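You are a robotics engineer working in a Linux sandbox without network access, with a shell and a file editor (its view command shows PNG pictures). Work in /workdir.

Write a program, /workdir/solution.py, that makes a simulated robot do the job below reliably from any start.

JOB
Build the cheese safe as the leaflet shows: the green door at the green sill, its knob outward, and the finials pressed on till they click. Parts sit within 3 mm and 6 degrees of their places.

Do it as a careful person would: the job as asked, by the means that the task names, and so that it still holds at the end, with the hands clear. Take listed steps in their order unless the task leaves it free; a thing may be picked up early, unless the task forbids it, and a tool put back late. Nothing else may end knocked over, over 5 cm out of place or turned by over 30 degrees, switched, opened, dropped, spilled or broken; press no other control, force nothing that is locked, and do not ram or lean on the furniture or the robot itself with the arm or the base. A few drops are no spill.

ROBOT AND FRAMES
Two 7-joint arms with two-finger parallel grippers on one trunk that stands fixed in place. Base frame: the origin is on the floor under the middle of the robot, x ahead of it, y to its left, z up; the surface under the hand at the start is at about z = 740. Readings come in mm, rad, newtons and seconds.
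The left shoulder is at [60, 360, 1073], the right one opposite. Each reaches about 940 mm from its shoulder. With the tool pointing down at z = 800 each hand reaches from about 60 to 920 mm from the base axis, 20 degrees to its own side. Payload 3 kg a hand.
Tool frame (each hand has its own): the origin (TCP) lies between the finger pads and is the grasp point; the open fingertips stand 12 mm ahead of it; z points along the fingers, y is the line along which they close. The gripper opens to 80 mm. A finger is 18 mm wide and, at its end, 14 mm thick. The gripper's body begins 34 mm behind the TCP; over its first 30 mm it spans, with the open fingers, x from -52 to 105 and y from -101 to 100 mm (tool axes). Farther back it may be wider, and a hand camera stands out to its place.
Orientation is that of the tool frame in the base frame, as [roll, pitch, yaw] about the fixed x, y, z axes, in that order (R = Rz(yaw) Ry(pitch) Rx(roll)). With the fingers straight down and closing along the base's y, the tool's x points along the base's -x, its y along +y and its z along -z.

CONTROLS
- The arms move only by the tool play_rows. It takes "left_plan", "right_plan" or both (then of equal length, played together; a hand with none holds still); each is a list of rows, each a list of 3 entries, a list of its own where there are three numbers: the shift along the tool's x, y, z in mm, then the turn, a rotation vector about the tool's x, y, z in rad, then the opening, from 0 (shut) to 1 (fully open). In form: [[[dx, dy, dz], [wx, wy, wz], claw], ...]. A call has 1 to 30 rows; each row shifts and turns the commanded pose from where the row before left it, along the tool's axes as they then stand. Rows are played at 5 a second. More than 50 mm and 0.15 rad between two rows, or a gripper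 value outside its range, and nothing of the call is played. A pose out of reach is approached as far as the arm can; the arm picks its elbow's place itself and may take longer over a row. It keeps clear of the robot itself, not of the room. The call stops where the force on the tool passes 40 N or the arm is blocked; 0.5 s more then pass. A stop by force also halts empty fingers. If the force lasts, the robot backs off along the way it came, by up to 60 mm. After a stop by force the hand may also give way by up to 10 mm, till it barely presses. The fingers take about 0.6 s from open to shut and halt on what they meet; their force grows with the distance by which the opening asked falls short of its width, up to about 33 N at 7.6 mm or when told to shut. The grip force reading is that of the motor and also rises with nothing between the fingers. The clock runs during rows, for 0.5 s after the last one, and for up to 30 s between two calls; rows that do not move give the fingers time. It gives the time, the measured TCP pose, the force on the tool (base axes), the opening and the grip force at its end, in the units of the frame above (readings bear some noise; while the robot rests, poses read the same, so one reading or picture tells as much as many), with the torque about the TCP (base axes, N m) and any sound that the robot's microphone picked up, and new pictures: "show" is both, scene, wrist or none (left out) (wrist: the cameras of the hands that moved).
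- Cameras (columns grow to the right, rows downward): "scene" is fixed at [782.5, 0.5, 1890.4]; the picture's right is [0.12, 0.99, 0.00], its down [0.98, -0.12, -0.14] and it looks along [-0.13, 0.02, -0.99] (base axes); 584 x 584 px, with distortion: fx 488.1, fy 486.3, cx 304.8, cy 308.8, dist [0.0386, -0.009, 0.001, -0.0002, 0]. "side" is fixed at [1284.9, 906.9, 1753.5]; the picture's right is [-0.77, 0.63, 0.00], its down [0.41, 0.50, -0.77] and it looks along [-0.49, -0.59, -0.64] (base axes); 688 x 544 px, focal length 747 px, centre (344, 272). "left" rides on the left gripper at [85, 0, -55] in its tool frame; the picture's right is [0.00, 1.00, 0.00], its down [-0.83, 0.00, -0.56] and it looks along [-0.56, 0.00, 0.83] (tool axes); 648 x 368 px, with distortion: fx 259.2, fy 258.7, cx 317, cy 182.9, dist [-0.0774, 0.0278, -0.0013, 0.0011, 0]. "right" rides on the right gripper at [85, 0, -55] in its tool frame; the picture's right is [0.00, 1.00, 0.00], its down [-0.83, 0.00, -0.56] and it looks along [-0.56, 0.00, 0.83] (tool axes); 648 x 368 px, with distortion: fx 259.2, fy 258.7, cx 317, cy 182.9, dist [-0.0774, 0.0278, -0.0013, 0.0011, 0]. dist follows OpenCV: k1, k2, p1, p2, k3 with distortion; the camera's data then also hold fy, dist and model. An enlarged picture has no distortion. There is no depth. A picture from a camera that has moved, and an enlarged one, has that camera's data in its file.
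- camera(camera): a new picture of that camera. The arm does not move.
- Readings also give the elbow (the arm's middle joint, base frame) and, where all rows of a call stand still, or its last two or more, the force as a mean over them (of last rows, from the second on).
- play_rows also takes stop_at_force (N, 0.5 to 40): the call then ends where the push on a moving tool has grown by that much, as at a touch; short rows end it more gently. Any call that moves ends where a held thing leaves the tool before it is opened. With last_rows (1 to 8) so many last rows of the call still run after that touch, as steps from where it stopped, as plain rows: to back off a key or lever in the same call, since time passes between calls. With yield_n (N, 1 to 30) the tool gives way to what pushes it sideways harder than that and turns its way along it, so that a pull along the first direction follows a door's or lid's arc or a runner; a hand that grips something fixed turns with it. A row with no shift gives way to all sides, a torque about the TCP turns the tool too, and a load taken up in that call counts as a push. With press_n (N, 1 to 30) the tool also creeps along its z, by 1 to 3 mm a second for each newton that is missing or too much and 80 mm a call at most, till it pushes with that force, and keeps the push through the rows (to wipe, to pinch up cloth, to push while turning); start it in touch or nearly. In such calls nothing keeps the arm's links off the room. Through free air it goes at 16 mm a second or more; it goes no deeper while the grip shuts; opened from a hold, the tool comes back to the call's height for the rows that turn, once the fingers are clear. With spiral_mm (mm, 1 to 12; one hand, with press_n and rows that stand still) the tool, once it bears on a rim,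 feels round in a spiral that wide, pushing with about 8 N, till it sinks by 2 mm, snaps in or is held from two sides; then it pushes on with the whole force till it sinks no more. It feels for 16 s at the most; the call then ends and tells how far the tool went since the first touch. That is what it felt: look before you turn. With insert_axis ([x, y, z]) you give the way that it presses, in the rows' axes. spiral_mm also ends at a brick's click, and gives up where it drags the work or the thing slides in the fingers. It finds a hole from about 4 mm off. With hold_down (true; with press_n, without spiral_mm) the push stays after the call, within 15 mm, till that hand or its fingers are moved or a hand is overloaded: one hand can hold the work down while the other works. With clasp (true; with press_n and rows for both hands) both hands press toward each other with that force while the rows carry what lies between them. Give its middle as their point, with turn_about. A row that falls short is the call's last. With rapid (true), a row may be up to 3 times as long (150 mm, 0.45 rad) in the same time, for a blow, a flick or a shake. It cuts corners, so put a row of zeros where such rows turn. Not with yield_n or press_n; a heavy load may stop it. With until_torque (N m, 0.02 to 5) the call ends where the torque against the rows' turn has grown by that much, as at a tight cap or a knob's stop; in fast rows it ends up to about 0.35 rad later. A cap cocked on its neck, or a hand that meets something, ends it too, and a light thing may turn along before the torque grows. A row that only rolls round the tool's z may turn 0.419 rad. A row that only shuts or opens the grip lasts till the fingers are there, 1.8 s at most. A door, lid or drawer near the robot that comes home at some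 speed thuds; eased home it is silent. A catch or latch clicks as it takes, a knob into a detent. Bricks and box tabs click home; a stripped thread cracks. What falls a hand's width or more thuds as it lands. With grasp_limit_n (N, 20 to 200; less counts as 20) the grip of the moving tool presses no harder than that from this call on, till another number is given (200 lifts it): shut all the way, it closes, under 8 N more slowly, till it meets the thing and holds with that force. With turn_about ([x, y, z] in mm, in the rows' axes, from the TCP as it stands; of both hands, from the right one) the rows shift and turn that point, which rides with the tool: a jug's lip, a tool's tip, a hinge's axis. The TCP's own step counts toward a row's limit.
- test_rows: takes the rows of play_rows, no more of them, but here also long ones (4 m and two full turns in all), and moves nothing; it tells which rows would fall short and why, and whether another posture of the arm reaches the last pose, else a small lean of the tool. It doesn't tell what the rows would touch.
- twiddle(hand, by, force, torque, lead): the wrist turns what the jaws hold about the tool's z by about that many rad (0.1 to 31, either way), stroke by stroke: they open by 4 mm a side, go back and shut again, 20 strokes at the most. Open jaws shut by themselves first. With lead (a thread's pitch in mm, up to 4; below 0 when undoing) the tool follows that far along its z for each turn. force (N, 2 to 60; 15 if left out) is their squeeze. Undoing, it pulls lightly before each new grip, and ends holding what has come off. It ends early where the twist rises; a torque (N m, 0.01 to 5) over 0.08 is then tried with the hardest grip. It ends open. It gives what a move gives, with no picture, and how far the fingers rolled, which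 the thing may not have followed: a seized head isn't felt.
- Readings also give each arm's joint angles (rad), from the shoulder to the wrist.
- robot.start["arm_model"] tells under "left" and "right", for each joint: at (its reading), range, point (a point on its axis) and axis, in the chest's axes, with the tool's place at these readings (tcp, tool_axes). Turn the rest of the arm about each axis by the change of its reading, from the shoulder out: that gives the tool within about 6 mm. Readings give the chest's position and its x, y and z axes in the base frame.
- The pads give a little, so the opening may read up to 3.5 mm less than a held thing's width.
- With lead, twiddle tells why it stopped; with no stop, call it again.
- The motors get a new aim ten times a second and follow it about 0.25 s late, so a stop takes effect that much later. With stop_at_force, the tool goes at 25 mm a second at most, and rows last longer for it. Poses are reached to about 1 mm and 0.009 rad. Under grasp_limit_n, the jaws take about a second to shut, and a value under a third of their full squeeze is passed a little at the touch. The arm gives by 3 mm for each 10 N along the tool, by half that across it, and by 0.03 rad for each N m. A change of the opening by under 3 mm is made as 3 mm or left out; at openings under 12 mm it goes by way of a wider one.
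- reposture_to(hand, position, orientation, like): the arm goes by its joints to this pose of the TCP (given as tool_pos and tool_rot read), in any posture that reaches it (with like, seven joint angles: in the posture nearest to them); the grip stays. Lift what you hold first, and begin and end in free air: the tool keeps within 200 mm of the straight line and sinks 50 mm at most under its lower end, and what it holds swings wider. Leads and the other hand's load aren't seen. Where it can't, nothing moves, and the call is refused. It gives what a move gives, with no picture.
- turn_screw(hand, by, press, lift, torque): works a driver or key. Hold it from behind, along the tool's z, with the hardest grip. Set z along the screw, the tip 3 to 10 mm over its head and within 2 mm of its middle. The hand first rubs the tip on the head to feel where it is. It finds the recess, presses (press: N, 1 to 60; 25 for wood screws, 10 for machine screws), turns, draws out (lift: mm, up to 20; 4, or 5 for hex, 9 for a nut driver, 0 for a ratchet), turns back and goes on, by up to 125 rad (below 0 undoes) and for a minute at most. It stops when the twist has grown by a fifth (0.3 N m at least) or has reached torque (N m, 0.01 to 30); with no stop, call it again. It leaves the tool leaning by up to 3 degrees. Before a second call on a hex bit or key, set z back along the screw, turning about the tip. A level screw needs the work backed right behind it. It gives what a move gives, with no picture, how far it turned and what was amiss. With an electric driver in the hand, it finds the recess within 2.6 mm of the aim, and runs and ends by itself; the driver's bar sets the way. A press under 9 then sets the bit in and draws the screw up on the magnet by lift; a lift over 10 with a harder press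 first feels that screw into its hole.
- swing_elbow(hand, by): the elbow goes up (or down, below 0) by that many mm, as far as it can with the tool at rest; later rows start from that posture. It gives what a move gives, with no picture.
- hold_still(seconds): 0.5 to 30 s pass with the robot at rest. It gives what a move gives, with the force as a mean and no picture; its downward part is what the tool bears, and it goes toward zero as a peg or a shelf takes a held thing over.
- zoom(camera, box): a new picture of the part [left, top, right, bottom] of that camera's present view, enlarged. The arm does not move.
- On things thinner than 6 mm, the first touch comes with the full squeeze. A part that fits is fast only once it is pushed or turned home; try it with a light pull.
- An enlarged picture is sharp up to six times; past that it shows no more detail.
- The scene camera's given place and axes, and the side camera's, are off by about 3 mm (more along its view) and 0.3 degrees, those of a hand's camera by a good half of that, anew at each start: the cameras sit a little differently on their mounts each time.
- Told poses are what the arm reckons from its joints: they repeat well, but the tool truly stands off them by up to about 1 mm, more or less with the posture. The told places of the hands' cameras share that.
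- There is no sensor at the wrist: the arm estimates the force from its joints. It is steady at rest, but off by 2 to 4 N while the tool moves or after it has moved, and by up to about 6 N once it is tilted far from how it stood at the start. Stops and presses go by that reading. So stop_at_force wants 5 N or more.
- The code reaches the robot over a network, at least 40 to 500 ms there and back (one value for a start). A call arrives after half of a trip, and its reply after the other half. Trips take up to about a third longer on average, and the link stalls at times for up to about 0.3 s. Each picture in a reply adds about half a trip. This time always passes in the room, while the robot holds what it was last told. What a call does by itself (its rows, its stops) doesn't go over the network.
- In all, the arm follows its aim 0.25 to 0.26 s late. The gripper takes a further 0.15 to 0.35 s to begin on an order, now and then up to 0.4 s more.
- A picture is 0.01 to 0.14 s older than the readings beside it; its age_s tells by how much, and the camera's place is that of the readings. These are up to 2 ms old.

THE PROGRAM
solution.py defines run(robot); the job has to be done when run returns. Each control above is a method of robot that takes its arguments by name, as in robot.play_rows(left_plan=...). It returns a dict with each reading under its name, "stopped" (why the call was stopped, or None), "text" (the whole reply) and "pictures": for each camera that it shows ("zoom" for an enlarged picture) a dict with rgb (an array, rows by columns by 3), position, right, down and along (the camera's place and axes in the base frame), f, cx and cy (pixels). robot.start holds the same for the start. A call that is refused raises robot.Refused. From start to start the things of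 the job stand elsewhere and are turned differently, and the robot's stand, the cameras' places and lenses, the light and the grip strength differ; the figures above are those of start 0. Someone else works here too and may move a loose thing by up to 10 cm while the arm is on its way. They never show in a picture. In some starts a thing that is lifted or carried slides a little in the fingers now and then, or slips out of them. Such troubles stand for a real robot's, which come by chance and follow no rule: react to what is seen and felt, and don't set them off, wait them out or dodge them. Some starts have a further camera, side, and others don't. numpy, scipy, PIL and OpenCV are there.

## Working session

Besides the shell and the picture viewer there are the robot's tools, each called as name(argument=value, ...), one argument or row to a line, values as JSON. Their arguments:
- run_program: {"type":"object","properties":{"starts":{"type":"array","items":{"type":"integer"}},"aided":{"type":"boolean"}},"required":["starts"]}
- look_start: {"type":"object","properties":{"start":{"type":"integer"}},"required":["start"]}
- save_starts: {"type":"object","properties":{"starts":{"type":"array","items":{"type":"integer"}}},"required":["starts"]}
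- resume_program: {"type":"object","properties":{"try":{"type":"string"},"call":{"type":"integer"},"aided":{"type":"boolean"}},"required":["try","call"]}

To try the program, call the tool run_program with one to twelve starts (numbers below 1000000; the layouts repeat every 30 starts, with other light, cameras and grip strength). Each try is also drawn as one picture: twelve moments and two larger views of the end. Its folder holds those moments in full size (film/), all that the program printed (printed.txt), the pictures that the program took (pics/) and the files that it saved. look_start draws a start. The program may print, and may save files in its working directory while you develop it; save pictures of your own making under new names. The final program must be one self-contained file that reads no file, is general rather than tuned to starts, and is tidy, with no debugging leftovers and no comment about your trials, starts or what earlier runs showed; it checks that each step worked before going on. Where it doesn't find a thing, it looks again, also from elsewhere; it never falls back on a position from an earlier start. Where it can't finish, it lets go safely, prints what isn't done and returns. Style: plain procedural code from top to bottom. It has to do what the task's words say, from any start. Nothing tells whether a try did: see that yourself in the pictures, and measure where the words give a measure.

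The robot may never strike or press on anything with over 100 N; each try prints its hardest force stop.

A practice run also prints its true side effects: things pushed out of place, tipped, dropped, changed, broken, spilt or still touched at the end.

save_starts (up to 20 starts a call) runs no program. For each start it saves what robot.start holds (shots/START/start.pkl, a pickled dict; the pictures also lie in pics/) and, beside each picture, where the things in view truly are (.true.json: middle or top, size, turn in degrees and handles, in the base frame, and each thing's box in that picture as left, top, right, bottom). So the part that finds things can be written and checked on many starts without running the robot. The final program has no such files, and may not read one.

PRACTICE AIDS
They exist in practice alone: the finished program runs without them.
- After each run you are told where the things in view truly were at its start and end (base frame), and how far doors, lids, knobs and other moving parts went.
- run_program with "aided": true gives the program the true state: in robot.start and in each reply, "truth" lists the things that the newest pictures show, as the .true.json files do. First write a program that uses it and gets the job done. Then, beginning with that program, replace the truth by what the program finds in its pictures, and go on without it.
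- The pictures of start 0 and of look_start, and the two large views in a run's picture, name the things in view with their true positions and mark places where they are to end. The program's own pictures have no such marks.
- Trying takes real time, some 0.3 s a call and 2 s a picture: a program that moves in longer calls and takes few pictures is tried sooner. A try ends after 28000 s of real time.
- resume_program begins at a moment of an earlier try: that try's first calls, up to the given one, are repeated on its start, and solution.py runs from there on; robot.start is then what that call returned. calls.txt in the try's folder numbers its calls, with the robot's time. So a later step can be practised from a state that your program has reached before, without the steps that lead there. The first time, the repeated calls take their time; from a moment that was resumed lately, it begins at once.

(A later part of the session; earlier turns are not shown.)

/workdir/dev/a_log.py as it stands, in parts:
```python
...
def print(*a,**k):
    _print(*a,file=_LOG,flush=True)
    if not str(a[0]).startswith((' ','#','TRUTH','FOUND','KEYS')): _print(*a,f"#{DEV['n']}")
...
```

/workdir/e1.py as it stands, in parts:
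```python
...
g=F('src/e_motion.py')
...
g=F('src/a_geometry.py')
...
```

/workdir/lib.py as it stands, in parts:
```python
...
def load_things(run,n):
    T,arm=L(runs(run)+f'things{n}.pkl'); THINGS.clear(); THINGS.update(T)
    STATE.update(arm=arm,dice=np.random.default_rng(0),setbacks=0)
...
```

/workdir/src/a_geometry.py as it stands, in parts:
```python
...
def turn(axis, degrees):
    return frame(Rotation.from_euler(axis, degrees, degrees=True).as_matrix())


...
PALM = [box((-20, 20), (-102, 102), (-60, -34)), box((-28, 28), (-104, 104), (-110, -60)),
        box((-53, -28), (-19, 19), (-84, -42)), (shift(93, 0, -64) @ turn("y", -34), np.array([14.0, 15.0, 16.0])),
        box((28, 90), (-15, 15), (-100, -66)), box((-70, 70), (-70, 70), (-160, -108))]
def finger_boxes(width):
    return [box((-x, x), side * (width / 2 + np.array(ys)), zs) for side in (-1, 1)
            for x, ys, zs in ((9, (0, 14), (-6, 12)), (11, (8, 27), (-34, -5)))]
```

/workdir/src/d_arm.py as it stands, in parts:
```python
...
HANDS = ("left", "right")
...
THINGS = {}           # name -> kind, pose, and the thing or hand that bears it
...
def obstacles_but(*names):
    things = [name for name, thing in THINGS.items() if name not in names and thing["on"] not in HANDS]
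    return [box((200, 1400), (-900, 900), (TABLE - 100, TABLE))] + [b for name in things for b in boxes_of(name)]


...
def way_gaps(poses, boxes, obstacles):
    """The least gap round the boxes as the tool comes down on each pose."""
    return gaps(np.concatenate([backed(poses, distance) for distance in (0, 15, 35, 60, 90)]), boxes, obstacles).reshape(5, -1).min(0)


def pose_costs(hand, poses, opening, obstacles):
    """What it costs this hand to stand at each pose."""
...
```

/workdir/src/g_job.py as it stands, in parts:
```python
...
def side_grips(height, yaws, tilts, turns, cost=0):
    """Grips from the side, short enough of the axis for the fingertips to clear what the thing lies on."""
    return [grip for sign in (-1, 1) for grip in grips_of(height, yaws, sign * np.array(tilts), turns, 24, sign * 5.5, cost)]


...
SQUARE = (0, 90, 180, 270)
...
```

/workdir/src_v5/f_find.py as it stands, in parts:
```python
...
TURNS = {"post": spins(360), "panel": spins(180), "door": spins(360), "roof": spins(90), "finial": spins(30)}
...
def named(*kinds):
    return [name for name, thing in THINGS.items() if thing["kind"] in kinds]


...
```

```bash
cd /workdir && cat > t38.py <<'EOF'
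from lib import *
import lib,sys
for run,k in (('029_start9',8),('029_start29',6)):
    load_things(run,k); n='post 1'; T=THINGS[n]['pose']; print(run,T[:3,3].round(),T[:3,2].round(2),[(m,THINGS[m]['pose'][:2,3].round().tolist()) for m in named('post','panel','door') if m!=n])
    ob=obstacles_but(n)
    for yawoff in (0,12,-12):
        G=[(h,t,g[1]@turn('z',yawoff)) for h in range(-4,150,8) for t in range(40,141,5) for g in side_grips(h,SQUARE,(t,),TURNS['post'])]
        P=np.array([T@g for _,_,g in G]); ok=P[:,2,2]<-.3; G=[g for g,o in zip(G,ok) if o]; P=P[ok]
        gap=np.minimum(way_gaps(P,PALM,ob),way_gaps(P,finger_boxes(38),ob)+3)
        best=np.argsort(-gap)[:8]
        print(yawoff,[(G[i][0],G[i][1],'up' if G[i][2][2,0]>0 else 'dn',round(gap[i],1),[bool(np.isfinite(pose_costs(h,P[i:i+1],38,ob)[0])) for h in HANDS]) for i in best])
EOF
python t38.py
```

```text
029_start9 [ 674. -231.  780.] [-0.16 -0.99  0.  ] [('panel 1', [565.0, -384.0]), ('panel 2', [635.0, -385.0]), ('panel 3', [705.0, -385.0]), ('door', [775.0, -385.0]), ('post 4', [548.0, 13.0]), ('post 2', [551.0, -147.0]), ('post 3', [711.0, -143.0])]
0 [(-4, 90, 'up', np.float64(3.3), [False, False]), (60, 115, 'dn', np.float64(2.3), [False, False]), (4, 90, 'up', np.float64(2.0), [False, False]), (52, 105, 'dn', np.float64(2.0), [False, False]), (4, 95, 'up', np.float64(1.9), [False, False]), (68, 120, 'dn', np.float64(1.9), [False, False]), (44, 95, 'dn', np.float64(1.8), [False, False]), (12, 95, 'up', np.float64(1.8), [False, False])]
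12 [(52, 110, 'dn', np.float64(0.4), [False, False]), (36, 90, 'dn', np.float64(-0.1), [False, False]), (60, 120, 'dn', np.float64(-0.9), [False, False]), (44, 100, 'dn', np.float64(-1.0), [False, False]), (52, 115, 'dn', np.float64(-1.4), [False, False]), (68, 125, 'dn', np.float64(-1.4), [False, False]), (60, 115, 'dn', np.float64(-1.7), [False, False]), (76, 130, 'dn', np.float64(-2.9), [False, False])]
-12 [(52, 105, 'up', np.float64(12.1), [False, True]), (52, 105, 'dn', np.float64(10.7), [False, False]), (60, 110, 'up', np.float64(9.0), [False, True]), (60, 110, 'dn', np.float64(9.0), [False, False]), (20, 95, 'dn', np.float64(8.8), [False, False]), (20, 95, 'up', np.float64(8.8), [False, True]), (44, 100, 'up', np.float64(8.0), [False, True]), (44, 100, 'dn', np.float64(8.0), [False, False])]
029_start29 [691. 136. 780.] [-0.19  0.98  0.  ] [('panel 1', [784.0, 335.0]), ('panel 2', [714.0, 335.0]), ('panel 3', [644.0, 335.0]), ('door', [574.0, 335.0]), ('post 4', [569.0, -63.0]), ('post 2', [728.0, 99.0]), ('post 3', [729.0, -61.0])]
0 [(76, 90, 'dn', np.float64(2.7), [False, False]), (84, 100, 'dn', np.float64(2.7), [False, False]), (92, 110, 'dn', np.float64(2.7), [False, False]), (76, 95, 'dn', np.float64(1.9), [False, False]), (84, 105, 'dn', np.float64(1.5), [False, False]), (12, 75, 'up', np.float64(1.3), [False, False]), (68, 90, 'dn', np.float64(1.1), [False, False]), (76, 100, 'dn', np.float64(0.7), [False, False])]
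12 [(100, 105, 'up', np.float64(10.3), [True, False]), (92, 105, 'dn', np.float64(9.2), [False, False]), (92, 105, 'up', np.float64(9.2), [True, False]), (100, 105, 'dn', np.float64(8.4), [False, False]), (68, 95, 'dn', np.float64(8.3), [True, False]), (68, 95, 'up', np.float64(8.3), [True, False]), (100, 100, 'up', np.float64(8.3), [True, False]), (108, 105, 'up', np.float64(8.0), [True, False])]
-12 [(100, 110, 'dn', np.float64(-0.5), [False, False]), (108, 120, 'dn', np.float64(-0.8), [False, False]), (100, 115, 'dn', np.float64(-1.2), [False, False]), (92, 100, 'dn', np.float64(-1.8), [False, False]), (12, 80, 'up', np.float64(-2.1), [False, False]), (108, 115, 'dn', np.float64(-3.4), [False, False]), (116, 125, 'dn', np.float64(-3.4), [False, False]), (4, 75, 'up', np.float64(-3.9), [False, False])]
```

```bash
cd /workdir && ls && wc -l src/*.py dev/* && cat build.sh ed.py && cat src/g_job.py
```

```text
__pycache__
base.py
build.sh
dev
dev_old
dump.py
e1.py
ed.py
lib.py
pics
runs
sheet.py
shots
solution.py
src
src_v3
src_v4
src_v5
start0
t1.py
t10.py
t11.py
t12.py
t13.py
t14.py
t15.py
t16.py
t17.py
t18.py
t19.py
t2.py
t20.py
t21.py
t22.py
t23.py
t24.py
t25.py
t26.py
t27.py
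t28.py
t29.py
t3.py
t30.py
t31.py
t32.py
t33.py
t34.py
t35.py
t36.py
t37.py
t38.py
t4.py
t5.py
t6.py
t7.py
t8.py
t9.py
t_kin.py
v1.py
vf.py
viz.py
   235 src/a_geometry.py
   216 src/b_vision.py
   204 src/c_search.py
   229 src/d_arm.py
   230 src/e_motion.py
   283 src/f_find.py
   527 src/g_job.py
    62 dev/a_log.py
    55 dev/c_diag.py
    15 dev/x_slip.py
  2056 total
#!/bin/bash
# build.sh [dev files...]
cd /workdir; cat src/*.py > solution.py; for f in "$@"; do cat dev/$f*.py >> solution.py; done; python -m py_compile solution.py && wc -l solution.py
class F:
    def __init__(s,p): s.p='/workdir/'+p; s.s=open(s.p).read()
    def __call__(s,a,b):
        assert s.s.count(a)==1,(s.s.count(a),a)
        s.s=s.s.replace(a,b); open(s.p,'w').write(s.s); return s
    def cut(s,a,b,new):
        i=s.s.index(a); j=s.s.index(b,i+1) if b else len(s.s); s.s=s.s[:i]+new+s.s[j:]; open(s.p,'w').write(s.s); return s


# ---------------------------------------------------------------- the job

def grips_of(height, yaws, tilts, turns, thick, offset=0, cost=0):
    """Grips at a height on a thing's axis, offset toward the camera; tilt 0 is along that axis, and above 0 the camera dips."""
    return [(cost + min((tilt / 25) ** 2, 4), shift(0, 0, height) @ turn("z", yaw) @ DOWN @ shift(offset, 0, 0) @ turn("y", -tilt), turns, thick)
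            for yaw in yaws for tilt in tilts]


def side_grips(height, yaws, tilts, turns, cost=0):
    """Grips from the side, short enough of the axis for the fingertips to clear what the thing lies on."""
    return [grip for sign in (-1, 1) for grip in grips_of(height, yaws, sign * np.array(tilts), turns, 24, sign * 5.5, cost)]


def slab_grips(kind, yaws):
    """The pads go under the top rail, beside the door's knob, so that the rail rests on them; failing that, on the rail."""
    return (grips_of(112, yaws, (0, 8, -8, 14, -14), TURNS[kind], 2, 23)
            + grips_of(129, yaws, (0, 10, 20, -15, -30), TURNS[kind], 6, 23, 4))


def rough_grips(name):
    """Grips on a finial from above, at any angle to its axis."""
    pose = THINGS[name]["pose"]
    middle = inverse(pose) @ along(UP, carry(pose, FINIAL_MIDDLE), pose[:3, 2])
    return [(height + 3 * abs(np.sin(2 * yaw * DEG)) + (tilt / 30) ** 2, middle @ shift(0, 0, height) @ turn("z", yaw) @ DOWN @ turn("y", tilt),
             spins(360), FINIAL_HIGH * abs(np.sin(yaw * DEG)) + 24 * abs(np.cos(yaw * DEG)))
            for height in (5, 9) for yaw in range(0, 360, 30) for tilt in range(-45, 46, 15)]


SQUARE = (0, 90, 180, 270)
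GRIPS = {"post": grips_of(135, SQUARE, (0, 15, -15, -30), TURNS["post"], 24),
         "panel": slab_grips("panel", (90,)),
         "door": slab_grips("door", (90, 270)),
         "roof": grips_of(32, (0,), (0, 15, -15, -30), TURNS["roof"], 26),
         "finial": grips_of(17, (0,), (0, 20, -20, -40), TURNS["finial"], 24) + grips_of(23, (0,), (0,), spins(15), 24, 0, 2)}
FALLEN_POST_GRIPS = [grip for height, tilts, cost in (
    (138, (20, 45, 60, 70, 80, 90), 5), (124, (45, 60, 75, 90), 4), (100, (60, 75, 90), 4), (60, (90, 105, 120), 1),
    (35, (90, 105, 120), 0), (14, (90, 100, 110, 120, 135), 1), (2, (90, 100, 110, 120, 135), 2))
    for grip in side_grips(height, SQUARE, tilts, TURNS["post"], cost)]
LOW_POST_GRIPS = grips_of(25, SQUARE, (90, -90, 120, -120), TURNS["post"], 24)
LYING_FINIAL_GRIPS = side_grips(16, (0,), (60, 70, 80, 90), spins(180))
UPENDED_FINIAL_GRIPS = side_grips(16, (0,), (120, 135, 150), spins(30))
LEDGES = [turn("z", yaw) @ shift(82, y, ROOF_TOP) for yaw in SQUARE for y in (-25, 0, 25)]
# How high over its seat a part may first touch, and from how high it is measured against the safe.
ENTRY = {"post": TENON, "panel": PIN_TOP, "door": PIN_TOP, "roof": PIN_TOP - POST_HIGH, "finial": PIN_TOP - ROOF_TOP}
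HOVER = {"post": 60, "panel": PIN_TOP + 25, "door": PIN_TOP + 25, "roof": 45, "finial": 30}
PROBES = [(0, 0), (0, 0), (1.5, 0), (-1.5, 0), (0, 1.5), (0, -1.5), (3, 0), (-3, 0), (1.5, 1.5), (-1.5, -1.5), (1.5, -1.5), (-1.5, 1.5),
          (0, 3), (0, -3), (4.5, 0), (-4.5, 0)]
MEETING = shift(560, 0, TABLE + 420)   # where the hands pass a post
ROUNDS = 40           # how often the work may be taken up again in all
PATIENCE = 8          # and how often without a part coming into place


def move_held(name, pose, step=FAST):
    """Moves the hand so that the thing it holds comes to the pose."""
    hand = THINGS[name]["on"]
    move(hand, pose @ inverse(THINGS[name]["pose"]) @ tool(hand), step=step)


def easiest(costs_of):
    """The hand and the choice that cost least; the other hand is parked."""
    costs = np.array([costs_of(hand) for hand in HANDS])
    if not np.isfinite(costs).any():
        raise Trouble("no hand reaches there")
    which, best = np.unravel_index((costs + variety(costs.shape)).argmin(), costs.shape)
    park(HANDS[1 - which])
    return HANDS[which], best


def approach(name, plans):
    """Goes over the thing for the first plan that the arm can follow, and gives that plan."""
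    for plan in islice(plans, 10):
        hand = plan["hand"]
        park(other_hand(hand))
        STATE["opening"][hand] = plan["opening"]
        travel(hand, aloft(hand, plan["pick"]), plan["posture"])
        if reaches(hand, plan["path"]):
            return plan
    raise Trouble(f"there is no way to move the {name}")


def last_look(name, hand):
    """Puts right where a thing is from just over it."""
    thing, views = THINGS[name], [look(hand, room_of(name, 10))]
    kind, axes = thing["kind"], frame(None, room_of(name).mean(0))
    if kind in FLAT:
        refit(name, views, (6, 6, 0.5, 0, 0, 4), axes, [thing["pose"] @ turn("y", tip) for tip in (0, -7, 7)])
        thing["pose"] = levelled(thing["pose"])
    else:
        refit(name, views, (6, 6, 2, 0, 0, 0 if kind == "finial" and upright(name) else 4), axes)
    if kind == "finial":
        rest_finial(name)
    if kind == "door" and agreement(views, KNOB, thing["pose"] @ turn("z", 180)) > max(agreement(views, KNOB, thing["pose"]), 0):
        thing["pose"] = thing["pose"] @ turn("z", 180)
        raise Trouble("the door's knob is on its other side")


def close_on(name, hand, pose, thick):
    if feel_to(hand, pose, 10) > 3:
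        raise Trouble(f"the fingers met something near the {name}")
    set_jaws(hand, 0)
    if not max(min(thick, 24) - 5, 1) < reading(hand, "width") < thick + 3:
        raise Trouble(f"the fingers did not close on the {name}")


def take(name, plan):
    """Picks a thing up as planned and carries it over its goal."""
    hand, thing = plan["hand"], THINGS[name]
    on_thing = inverse(thing["pose"]) @ plan["pick"]
    distance = room_of(name)[:, 2].max() + 32 - plan["pick"][2, 3]
    hover = backed(plan["pick"], distance)
    move(hand, at_height(hover, max(hover[2, 3], CLEAR)), hover, step=30)
    last_look(name, hand)
    pick = thing["pose"] @ on_thing
    move(hand, backed(pick, distance - 10), step=SLOW)
    close_on(name, hand, pick, plan["thick"])
    thing.update(way_back=dict(plan, home=thing["pose"], bearer=thing["on"]), on=hand, pose=tool(hand) @ inverse(plan["grip"]))
    move(hand, raised(STATE["aim"][hand], 25), step=6)
    rise(hand, plan["high"])
    move(hand, *plan["across"])


def measure(name, bearer, seat, earlier=()):
    """Measures the held part and, unless that hides it, what is to bear it, in one picture.
    The hand's own camera sees a panel edge-on, so the other hand's looks as well."""
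    hand, kind = THINGS[name]["on"], THINGS[name]["kind"]
    goal = THINGS[bearer]["pose"] @ seat
    views = [look(hand, np.vstack([room_of(name, 8), carry(goal, corners_of([box((-60, 60), (-60, 60), (0, ENTRY[kind]))]))]))]
    if kind not in FLAT:
        refit_held(name, views)
    if kind != "roof":
        refit_bearer(bearer, [*earlier, *views])
    if kind in FLAT:
        across = look_across(other_hand(hand), np.vstack([room_of(name, 15), room_of(bearer)]), goal[:3, 0])
        refit_held(name, views + [in_step(across, bearer)])
    return views


def lower(name, goal, entry, probe=(0, 0)):
    """Lowers the held thing on to the goal, off by the probe, and tells whether it got there; if not, it is lifted clear again."""
    thing, hand = THINGS[name], THINGS[name]["on"]
    side = unit(tool(hand)[:3, 1] * [1, 1, 0])
    over = shift(*(probe[0] * np.cross(side, UP) + probe[1] * side + (entry + 4) * UP)) @ goal
    if feel_to(hand, over @ inverse(thing["pose"]) @ tool(hand), 10) < 2.5:
        miss = (over[:3, 3] - thing["pose"][:3, 3]) * [1, 1, 0]
        if np.abs(miss).max() > 0.6:
            move(hand, shift(*miss) @ STATE["aim"][hand])
        feel_to(hand, raised(STATE["aim"][hand], -entry - 13), 8)
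    height = thing["pose"][2, 3] - goal[2, 3]
    if abs(height) > 6:
        move(hand, raised(STATE["aim"][hand], max(entry + 6 - height, 6)), step=SLOW)
    if height < -6:
        raise Trouble(f"there is nothing under the {name}")
    return height < 6


def feel_in(name, bearer, seat, entry):
    """Brings the held part into a seat; after a miss it is measured again and tried a little aside."""
    kind = THINGS[name]["kind"]
    from_high = [] if kind in FLAT else measure(name, bearer, seat)
    for attempt, probe in enumerate(PROBES):
        if attempt < 2 or attempt % 2 == 0:
            move_held(name, raised(THINGS[bearer]["pose"] @ seat, HOVER[kind] + 7 * (attempt % 3)), 25)
            measure(name, bearer, seat, from_high if kind == "finial" else [])
        if lower(name, THINGS[bearer]["pose"] @ seat, entry, probe):
            return
    raise Trouble(f"the {name} would not go in")


def let_go(name, opening):
    hand = THINGS[name]["on"]
    THINGS[name]["on"] = None
    set_jaws(hand, opening)
    move(hand, backed(STATE["aim"][hand], 40), step=SLOW)


def bear_down(hand, force, clicks=np.inf):
    """Pushes down from a light touch, harder and harder, up to the force or till more than so many clicks were heard."""
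    touch = STATE["aim"][hand]
    for depth in range(2, 36, 2):
        if STATE["clicks"] > clicks or reading(hand, "force")[2] > force or play(hand, [raised(touch, -depth)], step=1.5):
            break
        STATE["aim"][hand] = raised(touch, -depth)


def press(hand, clicks, force):
    """Presses a finial, eases off again, and tells whether it has clicked."""
    touch = STATE["aim"][hand]
    bear_down(hand, force, clicks)
    play(hand, [touch], step=GENTLE)
    return STATE["clicks"] > clicks


def press_head(name):
    """Presses a finial that sits on its pin home with the shut fingertips."""
    head, clicks = carry(THINGS[name]["pose"], [0, 0, FINIAL_HIGH + 12]), STATE["clicks"]
    poses = np.concatenate([shift(*head) @ spins(30) @ DOWN @ turn("y", tilt) for tilt in (0, 15, -15, 30)])
    hand, best = easiest(lambda hand: pose_costs(hand, poses, 0, obstacles_but(name)) + np.repeat([0, 1, 1, 3], 12))
    STATE["opening"][hand] = 0
    travel(hand, aloft(hand, poses[best]))
    move(hand, raised(poses[best], 40), raised(poses[best], 15), step=25)
    feel_to(hand, raised(poses[best], -4), 6, GENTLE)
    THINGS[name]["clicked"] = press(hand, clicks, 40)
    move(hand, raised(STATE["aim"][hand], 30), step=SLOW)
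    if not THINGS[name]["clicked"]:
        raise Trouble(f"the {name} did not click")


def set_in(name, plan):
    """Puts the held part into its place in the safe, lets go and looks whether it sits there or has stuck higher up."""
    hand, thing, clicks = plan["hand"], THINGS[name], STATE["clicks"]
    kind = thing["kind"]
    seat = inverse(THINGS["floor"]["pose"]) @ plan["place"] @ inverse(plan["grip"])
    feel_in(name, "floor", seat, ENTRY[kind])
    thing["clicked"] = kind == "finial" and press(hand, clicks, 30)
    let_go(name, plan["opening"])
    thing.update(pose=THINGS["floor"]["pose"] @ seat, read=False)
    starts = [raised(thing["pose"], height) for height in (0, *np.arange(10, min(ENTRY[kind], 30) + 5, 6))]
    views = [look(hand, room_of(name, 15))] + ([in_step(look(other_hand(hand), room_of(name, 60)), "floor")] if kind in FLAT else [])
    refit(name, views, (3, 3, 3, 1, 1, 0 if kind == "finial" else 2), None, starts, 0.2)
    if not note_seat(name):
        raise Trouble(f"the {name} does not sit in its place")
    STATE["setbacks"] = 0


def set_down(name, plan):
    """Sets a held finial down on the planned spot and looks how it has come to rest."""
    hand, goal = plan["hand"], plan["place"] @ inverse(plan["grip"])
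    move_held(name, raised(goal, 45), 25)
    if lean(goal) < 1:
        refit_held(name, [look(hand, room_of(name, 15))])
        if not lower(name, goal, 6):
            raise Trouble(f"something is in the way of the {name}")
    else:
        feel_to(hand, raised(STATE["aim"][hand], -53), 7)
    let_go(name, plan["opening"])
    inspect_finial(name)


def meeting_costs(hand, poses):
    """What it costs this hand to come to each pose, along its fingers and from its own side."""
    costs = sum(pose_costs(hand, poses @ shift(0, 0, -back), OPEN, obstacles_but()) for back in (0, 190))
    return np.where(poses[:, 1, 2] * SIDE[hand] < 0.1, costs + 2 * poses[:, 2, 2] ** 2, np.inf)


def hand_over(name, grips):
    """Passes a held post to the other hand, which takes it by the easiest of the grips; gives that grip."""
    thing, hand = THINGS[name], PALM + finger_boxes(50)
    giver, taker = thing["on"], other_hand(thing["on"])
    offers = np.array([MEETING @ turn("z", yaw) @ turn("x", tip) @ turn("z", side) @ DOWN
                       for yaw in (0, -30, 30) for tip in range(-90, 91, 15) for side in (-90, 90)])
    takes = inverse(tool(giver)) @ thing["pose"] @ np.array([grip[1] for grip in grips])
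    costs = np.array([grip[0] + 3 * take[2, 2] + 60 / gap + meeting_costs(taker, offers @ take) if gap > 15 else np.full(len(offers), np.inf)
                      for grip, take, gap in zip(grips, takes, gaps(takes, hand, hand))]) + meeting_costs(giver, offers)
    if not np.isfinite(costs).any():
        raise Trouble(f"the hands cannot pass the {name}")
    which, offer = np.unravel_index((costs + variety(costs.shape)).argmin(), costs.shape)
    grip = grips[which][1]
    move(giver, at_height(aloft(giver, STATE["aim"][giver]), MEETING[2, 3]))
    travel(giver, offers[offer])
    STATE["opening"][taker] = 50
    travel(taker, thing["pose"] @ grip @ shift(0, 0, -190))
    try:
        move(taker, thing["pose"] @ grip @ shift(0, 0, -80), step=25)
        refit_held(name, [look(camera, room_of(name, 15)) for camera in HANDS])
        move(taker, thing["pose"] @ grip @ shift(0, 0, -55), step=SLOW)
        close_on(name, taker, thing["pose"] @ grip, 24)
        thing.update(on=taker, pose=tool(taker) @ inverse(grip), way_back=None)
    finally:
        empty = taker if thing["on"] == giver else giver
        set_jaws(empty, 50)
        play(empty, [STATE["aim"][empty] @ shift(0, 0, -190)], 20)
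        park(empty)
    return grip


def pass_and_set_in(name, plan):
    """Passes a held post from hand to hand till one has it by its top, and puts it into a free seat."""
    if plan["grip"][2, 3] > POST_HIGH / 2:
        hand_over(name, LOW_POST_GRIPS)
    hand, seats = other_hand(THINGS[name]["on"]), THINGS["floor"]["pose"] @ np.array(SEATS["post"])[free_seats("post")]
    grip = hand_over(name, [(cost + pose_costs(hand, seats @ grip, 44, obstacles_but()).min(), grip) for cost, grip, _, _ in GRIPS["post"]])
    place = seats[pose_costs(hand, seats @ grip, 44, obstacles_but()).argmin()] @ grip
    postures, costs = postures_for(STATE["arm"][hand], place[None])
    travel(hand, at_height(aloft(hand, place), MEETING[2, 3]), postures[0, costs.argmin()])
    move(hand, raised(place, 190))
    set_in(name, {"hand": hand, "place": place, "grip": grip, "opening": 44})


def put_back(name):
    """Returns a held thing to where it was taken; if that has failed before, sets it down where it is."""
    thing = THINGS[name]
    hand, plan = thing["on"], thing.pop("way_back", None)
    if plan:
        way = [at_height(plan["pick"], plan["high"]), *plan["across"]]
        nearest = np.argmin([sum(apart(pose, at_height(tool(hand), plan["high"]))) for pose in way])
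        rise(hand, plan["high"], 20)
        move(hand, *way[nearest::-1])
    if plan and plan["bearer"] == "rack":
        feel_in(name, "rack", inverse(THINGS["rack"]["pose"]) @ plan["home"], 18)
    else:
        feel_to(hand, raised(STATE["aim"][hand], TABLE - room_of(name)[:, 2].min() - 4), 6)
    let_go(name, plan["opening"] if plan else 50)


def free_hands():
    for hand in HANDS:
        if held_by(hand):
            put_back(held_by(hand))
        elif tool(hand)[2, 3] < CLEAR - 5:
            set_jaws(hand, min(max(STATE["opening"][hand], reading(hand, "width") + 12, 36), OPEN))
            play(hand, [backed(STATE["aim"][hand], 40)], SLOW)


def plans_to_seats(name, seat_costs):
    kind = THINGS[name]["kind"]
    goals = [(cost, THINGS["floor"]["pose"] @ SEATS[kind][k], set_in) for k, cost in seat_costs.items() if upright(name)]
    return carry_plans(name, GRIPS[kind], goals, 44 if kind in FLAT else 20)


def supposing(poses, question):
    """The answer to the question if things were at these poses."""
    now = {name: THINGS[name]["pose"] for name in poses}
    for name, pose in poses.items():
        THINGS[name]["pose"] = pose
    answer = question()
    for name, pose in now.items():
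        THINGS[name]["pose"] = pose
    return answer


def plans_to_pass(name):
    """Ways to lift a post, however it lies, for the other hand to take."""
    return carry_plans(name, FALLEN_POST_GRIPS + GRIPS["post"], [(0, THINGS[name]["pose"], pass_and_set_in)], 14)


def plans_to_ledge(name):
    """Ways to stand a finial on the edge of the safe's roof."""
    goals = [(0, THINGS["floor"]["pose"] @ ledge, set_down) for ledge in LEDGES]
    return carry_plans(name, GRIPS["finial"] if upright(name) else LYING_FINIAL_GRIPS, goals, 14)


def barred_later(name, pose):
    """Whether a finial at this pose could not be taken once the safe is roofed."""
    roofed = {other: THINGS["floor"]["pose"] @ seat for kind in SEATS for other, seat in zip(named(kind), SEATS[kind])}
    return supposing({**roofed, name: pose}, lambda: next(plans_to_ledge(name), {"cost": np.inf})["cost"] > 8)


def plans_aside(name):
    """Ways to put a finial down in the open, on or beside the roof board, so that it can be taken from there."""
    board, pose = THINGS["board"]["pose"], THINGS[name]["pose"]
    side = np.sign(carry(inverse(board), THINGS["floor"]["pose"][:3, 3])[1])
    spots = [carry(board, (x, -side * 180, 0)) for x in (10, 90)] + [carry(board, (118, -side * y, BOARD_THICK)) for y in (0, 70)]
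    rests = [np.eye(4)] if upright(name) else [shift(0, 0, 16) @ spin @ turn("y", 90) @ shift(*-FINIAL_MIDDLE) for spin in spins(45)]
    poses = np.array([shift(*spot) @ rest for spot in spots for rest in rests])
    room = gaps(poses, FINIAL["bulk"], boxes_but(name, "board"))
    goals = [(0, goal, set_down) for gap, goal in zip(room, poses) if gap > 20 and not barred_later(name, goal)]
    if upright(name):
        return carry_plans(name, GRIPS["finial"], goals, 12)
    return carry_plans(name, UPENDED_FINIAL_GRIPS if lean(pose) > 150 else LYING_FINIAL_GRIPS + rough_grips(name), goals, 12)


def carry_out(name, plans):
    plan = approach(name, plans)
    STATE["in work"] = name
    take(name, plan)
    plan["finish"](name, plan)
    STATE["in work"] = None


def carry_first(choices):
    """Carries out the first of the (name, way to plan) for which there is a plan."""
    for name, way in choices:
        plans = way(name)
        first = next(plans, None)
        if first:
            return carry_out(name, chain([first], plans))
    raise Trouble("there is no way to take the next part")


def seat_choices(kind):
    """Shares out the free seats among the loose parts so that all are within reach; parts out of the rack and hard ones come first."""
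    names, seats = loose(kind), free_seats(kind)
    costs = np.array([[next(plans_to_seats(name, {k: 0}), {"cost": 50})["cost"] for k in seats] for name in names])
    for row, column in sorted(zip(*linear_sum_assignment(costs)), key=lambda pair: (THINGS[names[pair[0]]]["on"] == "rack", -(costs[pair] % 50))):
        yield names[row], partial(plans_to_seats, seat_costs={k: 0 if k == seats[column] else 10 for k in seats})


def read_posts(names):
    """Finds which way these posts' grooves face, unless that is known; one that is wrong in the safe counts as loose again."""
    names = [name for name in names if not THINGS[name].get("read")]
    views = look_round(np.vstack([room_of(name) for name in names]), 3 if names[0] in built() else 2) if names else []
    for name in names:
        seat = THINGS[name]["pose"]
        read_grooves(name, views)
        if name in built():
            THINGS[name].update({"pose": seat} if apart(seat, THINGS[name]["pose"])[1] < 45 else {"on": None})


def place_posts():
    for _ in range(16):
        read_posts(loose("post") or named("post"))
        if not loose("post"):
            return
        passes = [(name, plans_to_pass) for name in loose("post")]
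        carry_first(chain((choice for choice in passes if not upright(choice[0])), seat_choices("post"), passes))
    raise Trouble("the posts would not all go in")


def place_roof():
    """The held roof hides the safe, so the hand that is to carry it looks first."""
    hand = next(plans_to_seats("roof", {0: 0}), {"hand": "left"})["hand"]
    refit_bearer("floor", look_round(room_of("floor") + 100 * UP, 2, [hand]))
    carry_out("roof", plans_to_seats("roof", {0: 0}))


def place_finials():
    for name in loose("finial"):
        inspect_finial(name)
    for _ in range(16):
        for name in named("finial"):
            if name in built() and not THINGS[name].get("clicked"):
                press_head(name)
        if not free_seats("finial"):
            return
        ways = [partial(plans_to_seats, seat_costs=dict.fromkeys(free_seats("finial"), 0)), plans_to_ledge, plans_aside]
        carry_first((name, way) for way in ways for name in loose("finial"))
    raise Trouble("the finials would not all go on")


def clear_strays():
    """Moves aside each finial that lies too close to the floor, as far as the fingers can get at it yet."""
    for name in loose("finial"):
        if np.abs(carry(inverse(THINGS["floor"]["pose"]) @ THINGS[name]["pose"], FINIAL_MIDDLE)[:2]).max() < 230:
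            inspect_finial(name)
            plans = list(islice(plans_aside(name), 10)) if barred_later(name, THINGS[name]["pose"]) else []
            if plans:
                carry_out(name, plans)


def draw_floor_near(force):
    """Slides the floor, pressing on it with the force, to the middle between rack and roof board, near enough for both arms."""
    floor, rack = THINGS["floor"]["pose"], THINGS["rack"]["pose"]
    middle = (rack[:3, 3] + THINGS["roof"]["pose"][:3, 3]) / 2
    if built() or floor[0, 3] < max(rack[0, 3] - 35, 600) + 30:
        return
    home = shift(max(rack[0, 3] - 35, 600), middle[1], floor[2, 3]) @ turn("z", heading(rack) + np.round((heading(floor) - heading(rack)) / 90) * 90)
    toward = unit(carry(inverse(floor), home[:3, 3]))
    grips = np.concatenate([shift(*toward * lead + 12 * UP) @ spins(90) @ DOWN for lead in (20, 55)])
    hand, best = easiest(lambda hand: sum(pose_costs(hand, raised(end, 8) @ grips, OPEN, obstacles_but("floor")) for end in (floor, home)))
    grip = grips[best]
    STATE["opening"][hand] = 64
    travel(hand, at_height(home @ grip, HIGH))
    move(hand, raised(floor @ grip, 190))
    find_again("floor", [look(hand, room_of("floor", 60))])
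    if apart(floor, THINGS["floor"]["pose"])[0] > 12:
        return
    floor = THINGS["floor"]["pose"]
    move(hand, raised(floor @ grip, 15), step=30)
    if feel_to(hand, raised(floor @ grip, -6), 6, GENTLE) > 2:
        bear_down(hand, force)
        before = tool(hand)
        play(hand, [home @ inverse(floor) @ STATE["aim"][hand]], step=6)
        set_pose("floor", at_height(levelled(tool(hand) @ inverse(before) @ floor), floor[2, 3]))
    play(hand, [raised(STATE["aim"][hand], 35)], step=SLOW)
    move(hand, raised(STATE["aim"][hand], 160))
    find_again("floor", [look(hand, room_of("floor", 80))])


def take_stock(round_number):
    """Looks over the table for the safe and for each part whose place is in doubt."""
    overview = survey(round_number)
    if not THINGS:
        find_kit(overview, round_number < 2)
    else:
        find_again("floor", overview)
        for name in ("rack", "board"):
            with suppress(Trouble):
                find_again(name, overview)
    name = STATE.pop("in work", None)
    if name in THINGS and name not in built():
        lose(name)
    for name in missing("panel", "door", "roof"):
        find_slab(name, overview)
    for name in missing("post"):
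        find_post(name)
    for name in missing("finial"):
        find_finial(name, overview)


def build():
    for force in (12, 16, 20, 16):
        draw_floor_near(force)
    if loose("roof"):
        clear_strays()
    place_posts()
    for kind in FLAT:
        while loose(kind):
            carry_first(seat_choices(kind))
    if loose("roof"):
        place_roof()
    place_finials()


def run(robot):
    begin(robot)
    for hand in HANDS:
        calibrate(hand)
    for round_number in range(ROUNDS):
        try:
            free_hands()
            take_stock(round_number)
            build()
            break
        except (Trouble, robot.Refused) as trouble:
            print("Taking stock again:", trouble)
            STATE["setbacks"] += 1
        if STATE["setbacks"] > PATIENCE:
            break
    for step in (free_hands, free_hands, partial(park, "left"), partial(park, "right")):
        try:
            step()
        except (Trouble, robot.Refused) as trouble:
            print("While drawing back:", trouble)
    undone = [name for name in PARTS if name not in built() or (name in named("finial") and not THINGS[name].get("clicked"))]
    print("Not in place: " + ", ".join(undone) if undone else "The cheese safe is built.")
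```

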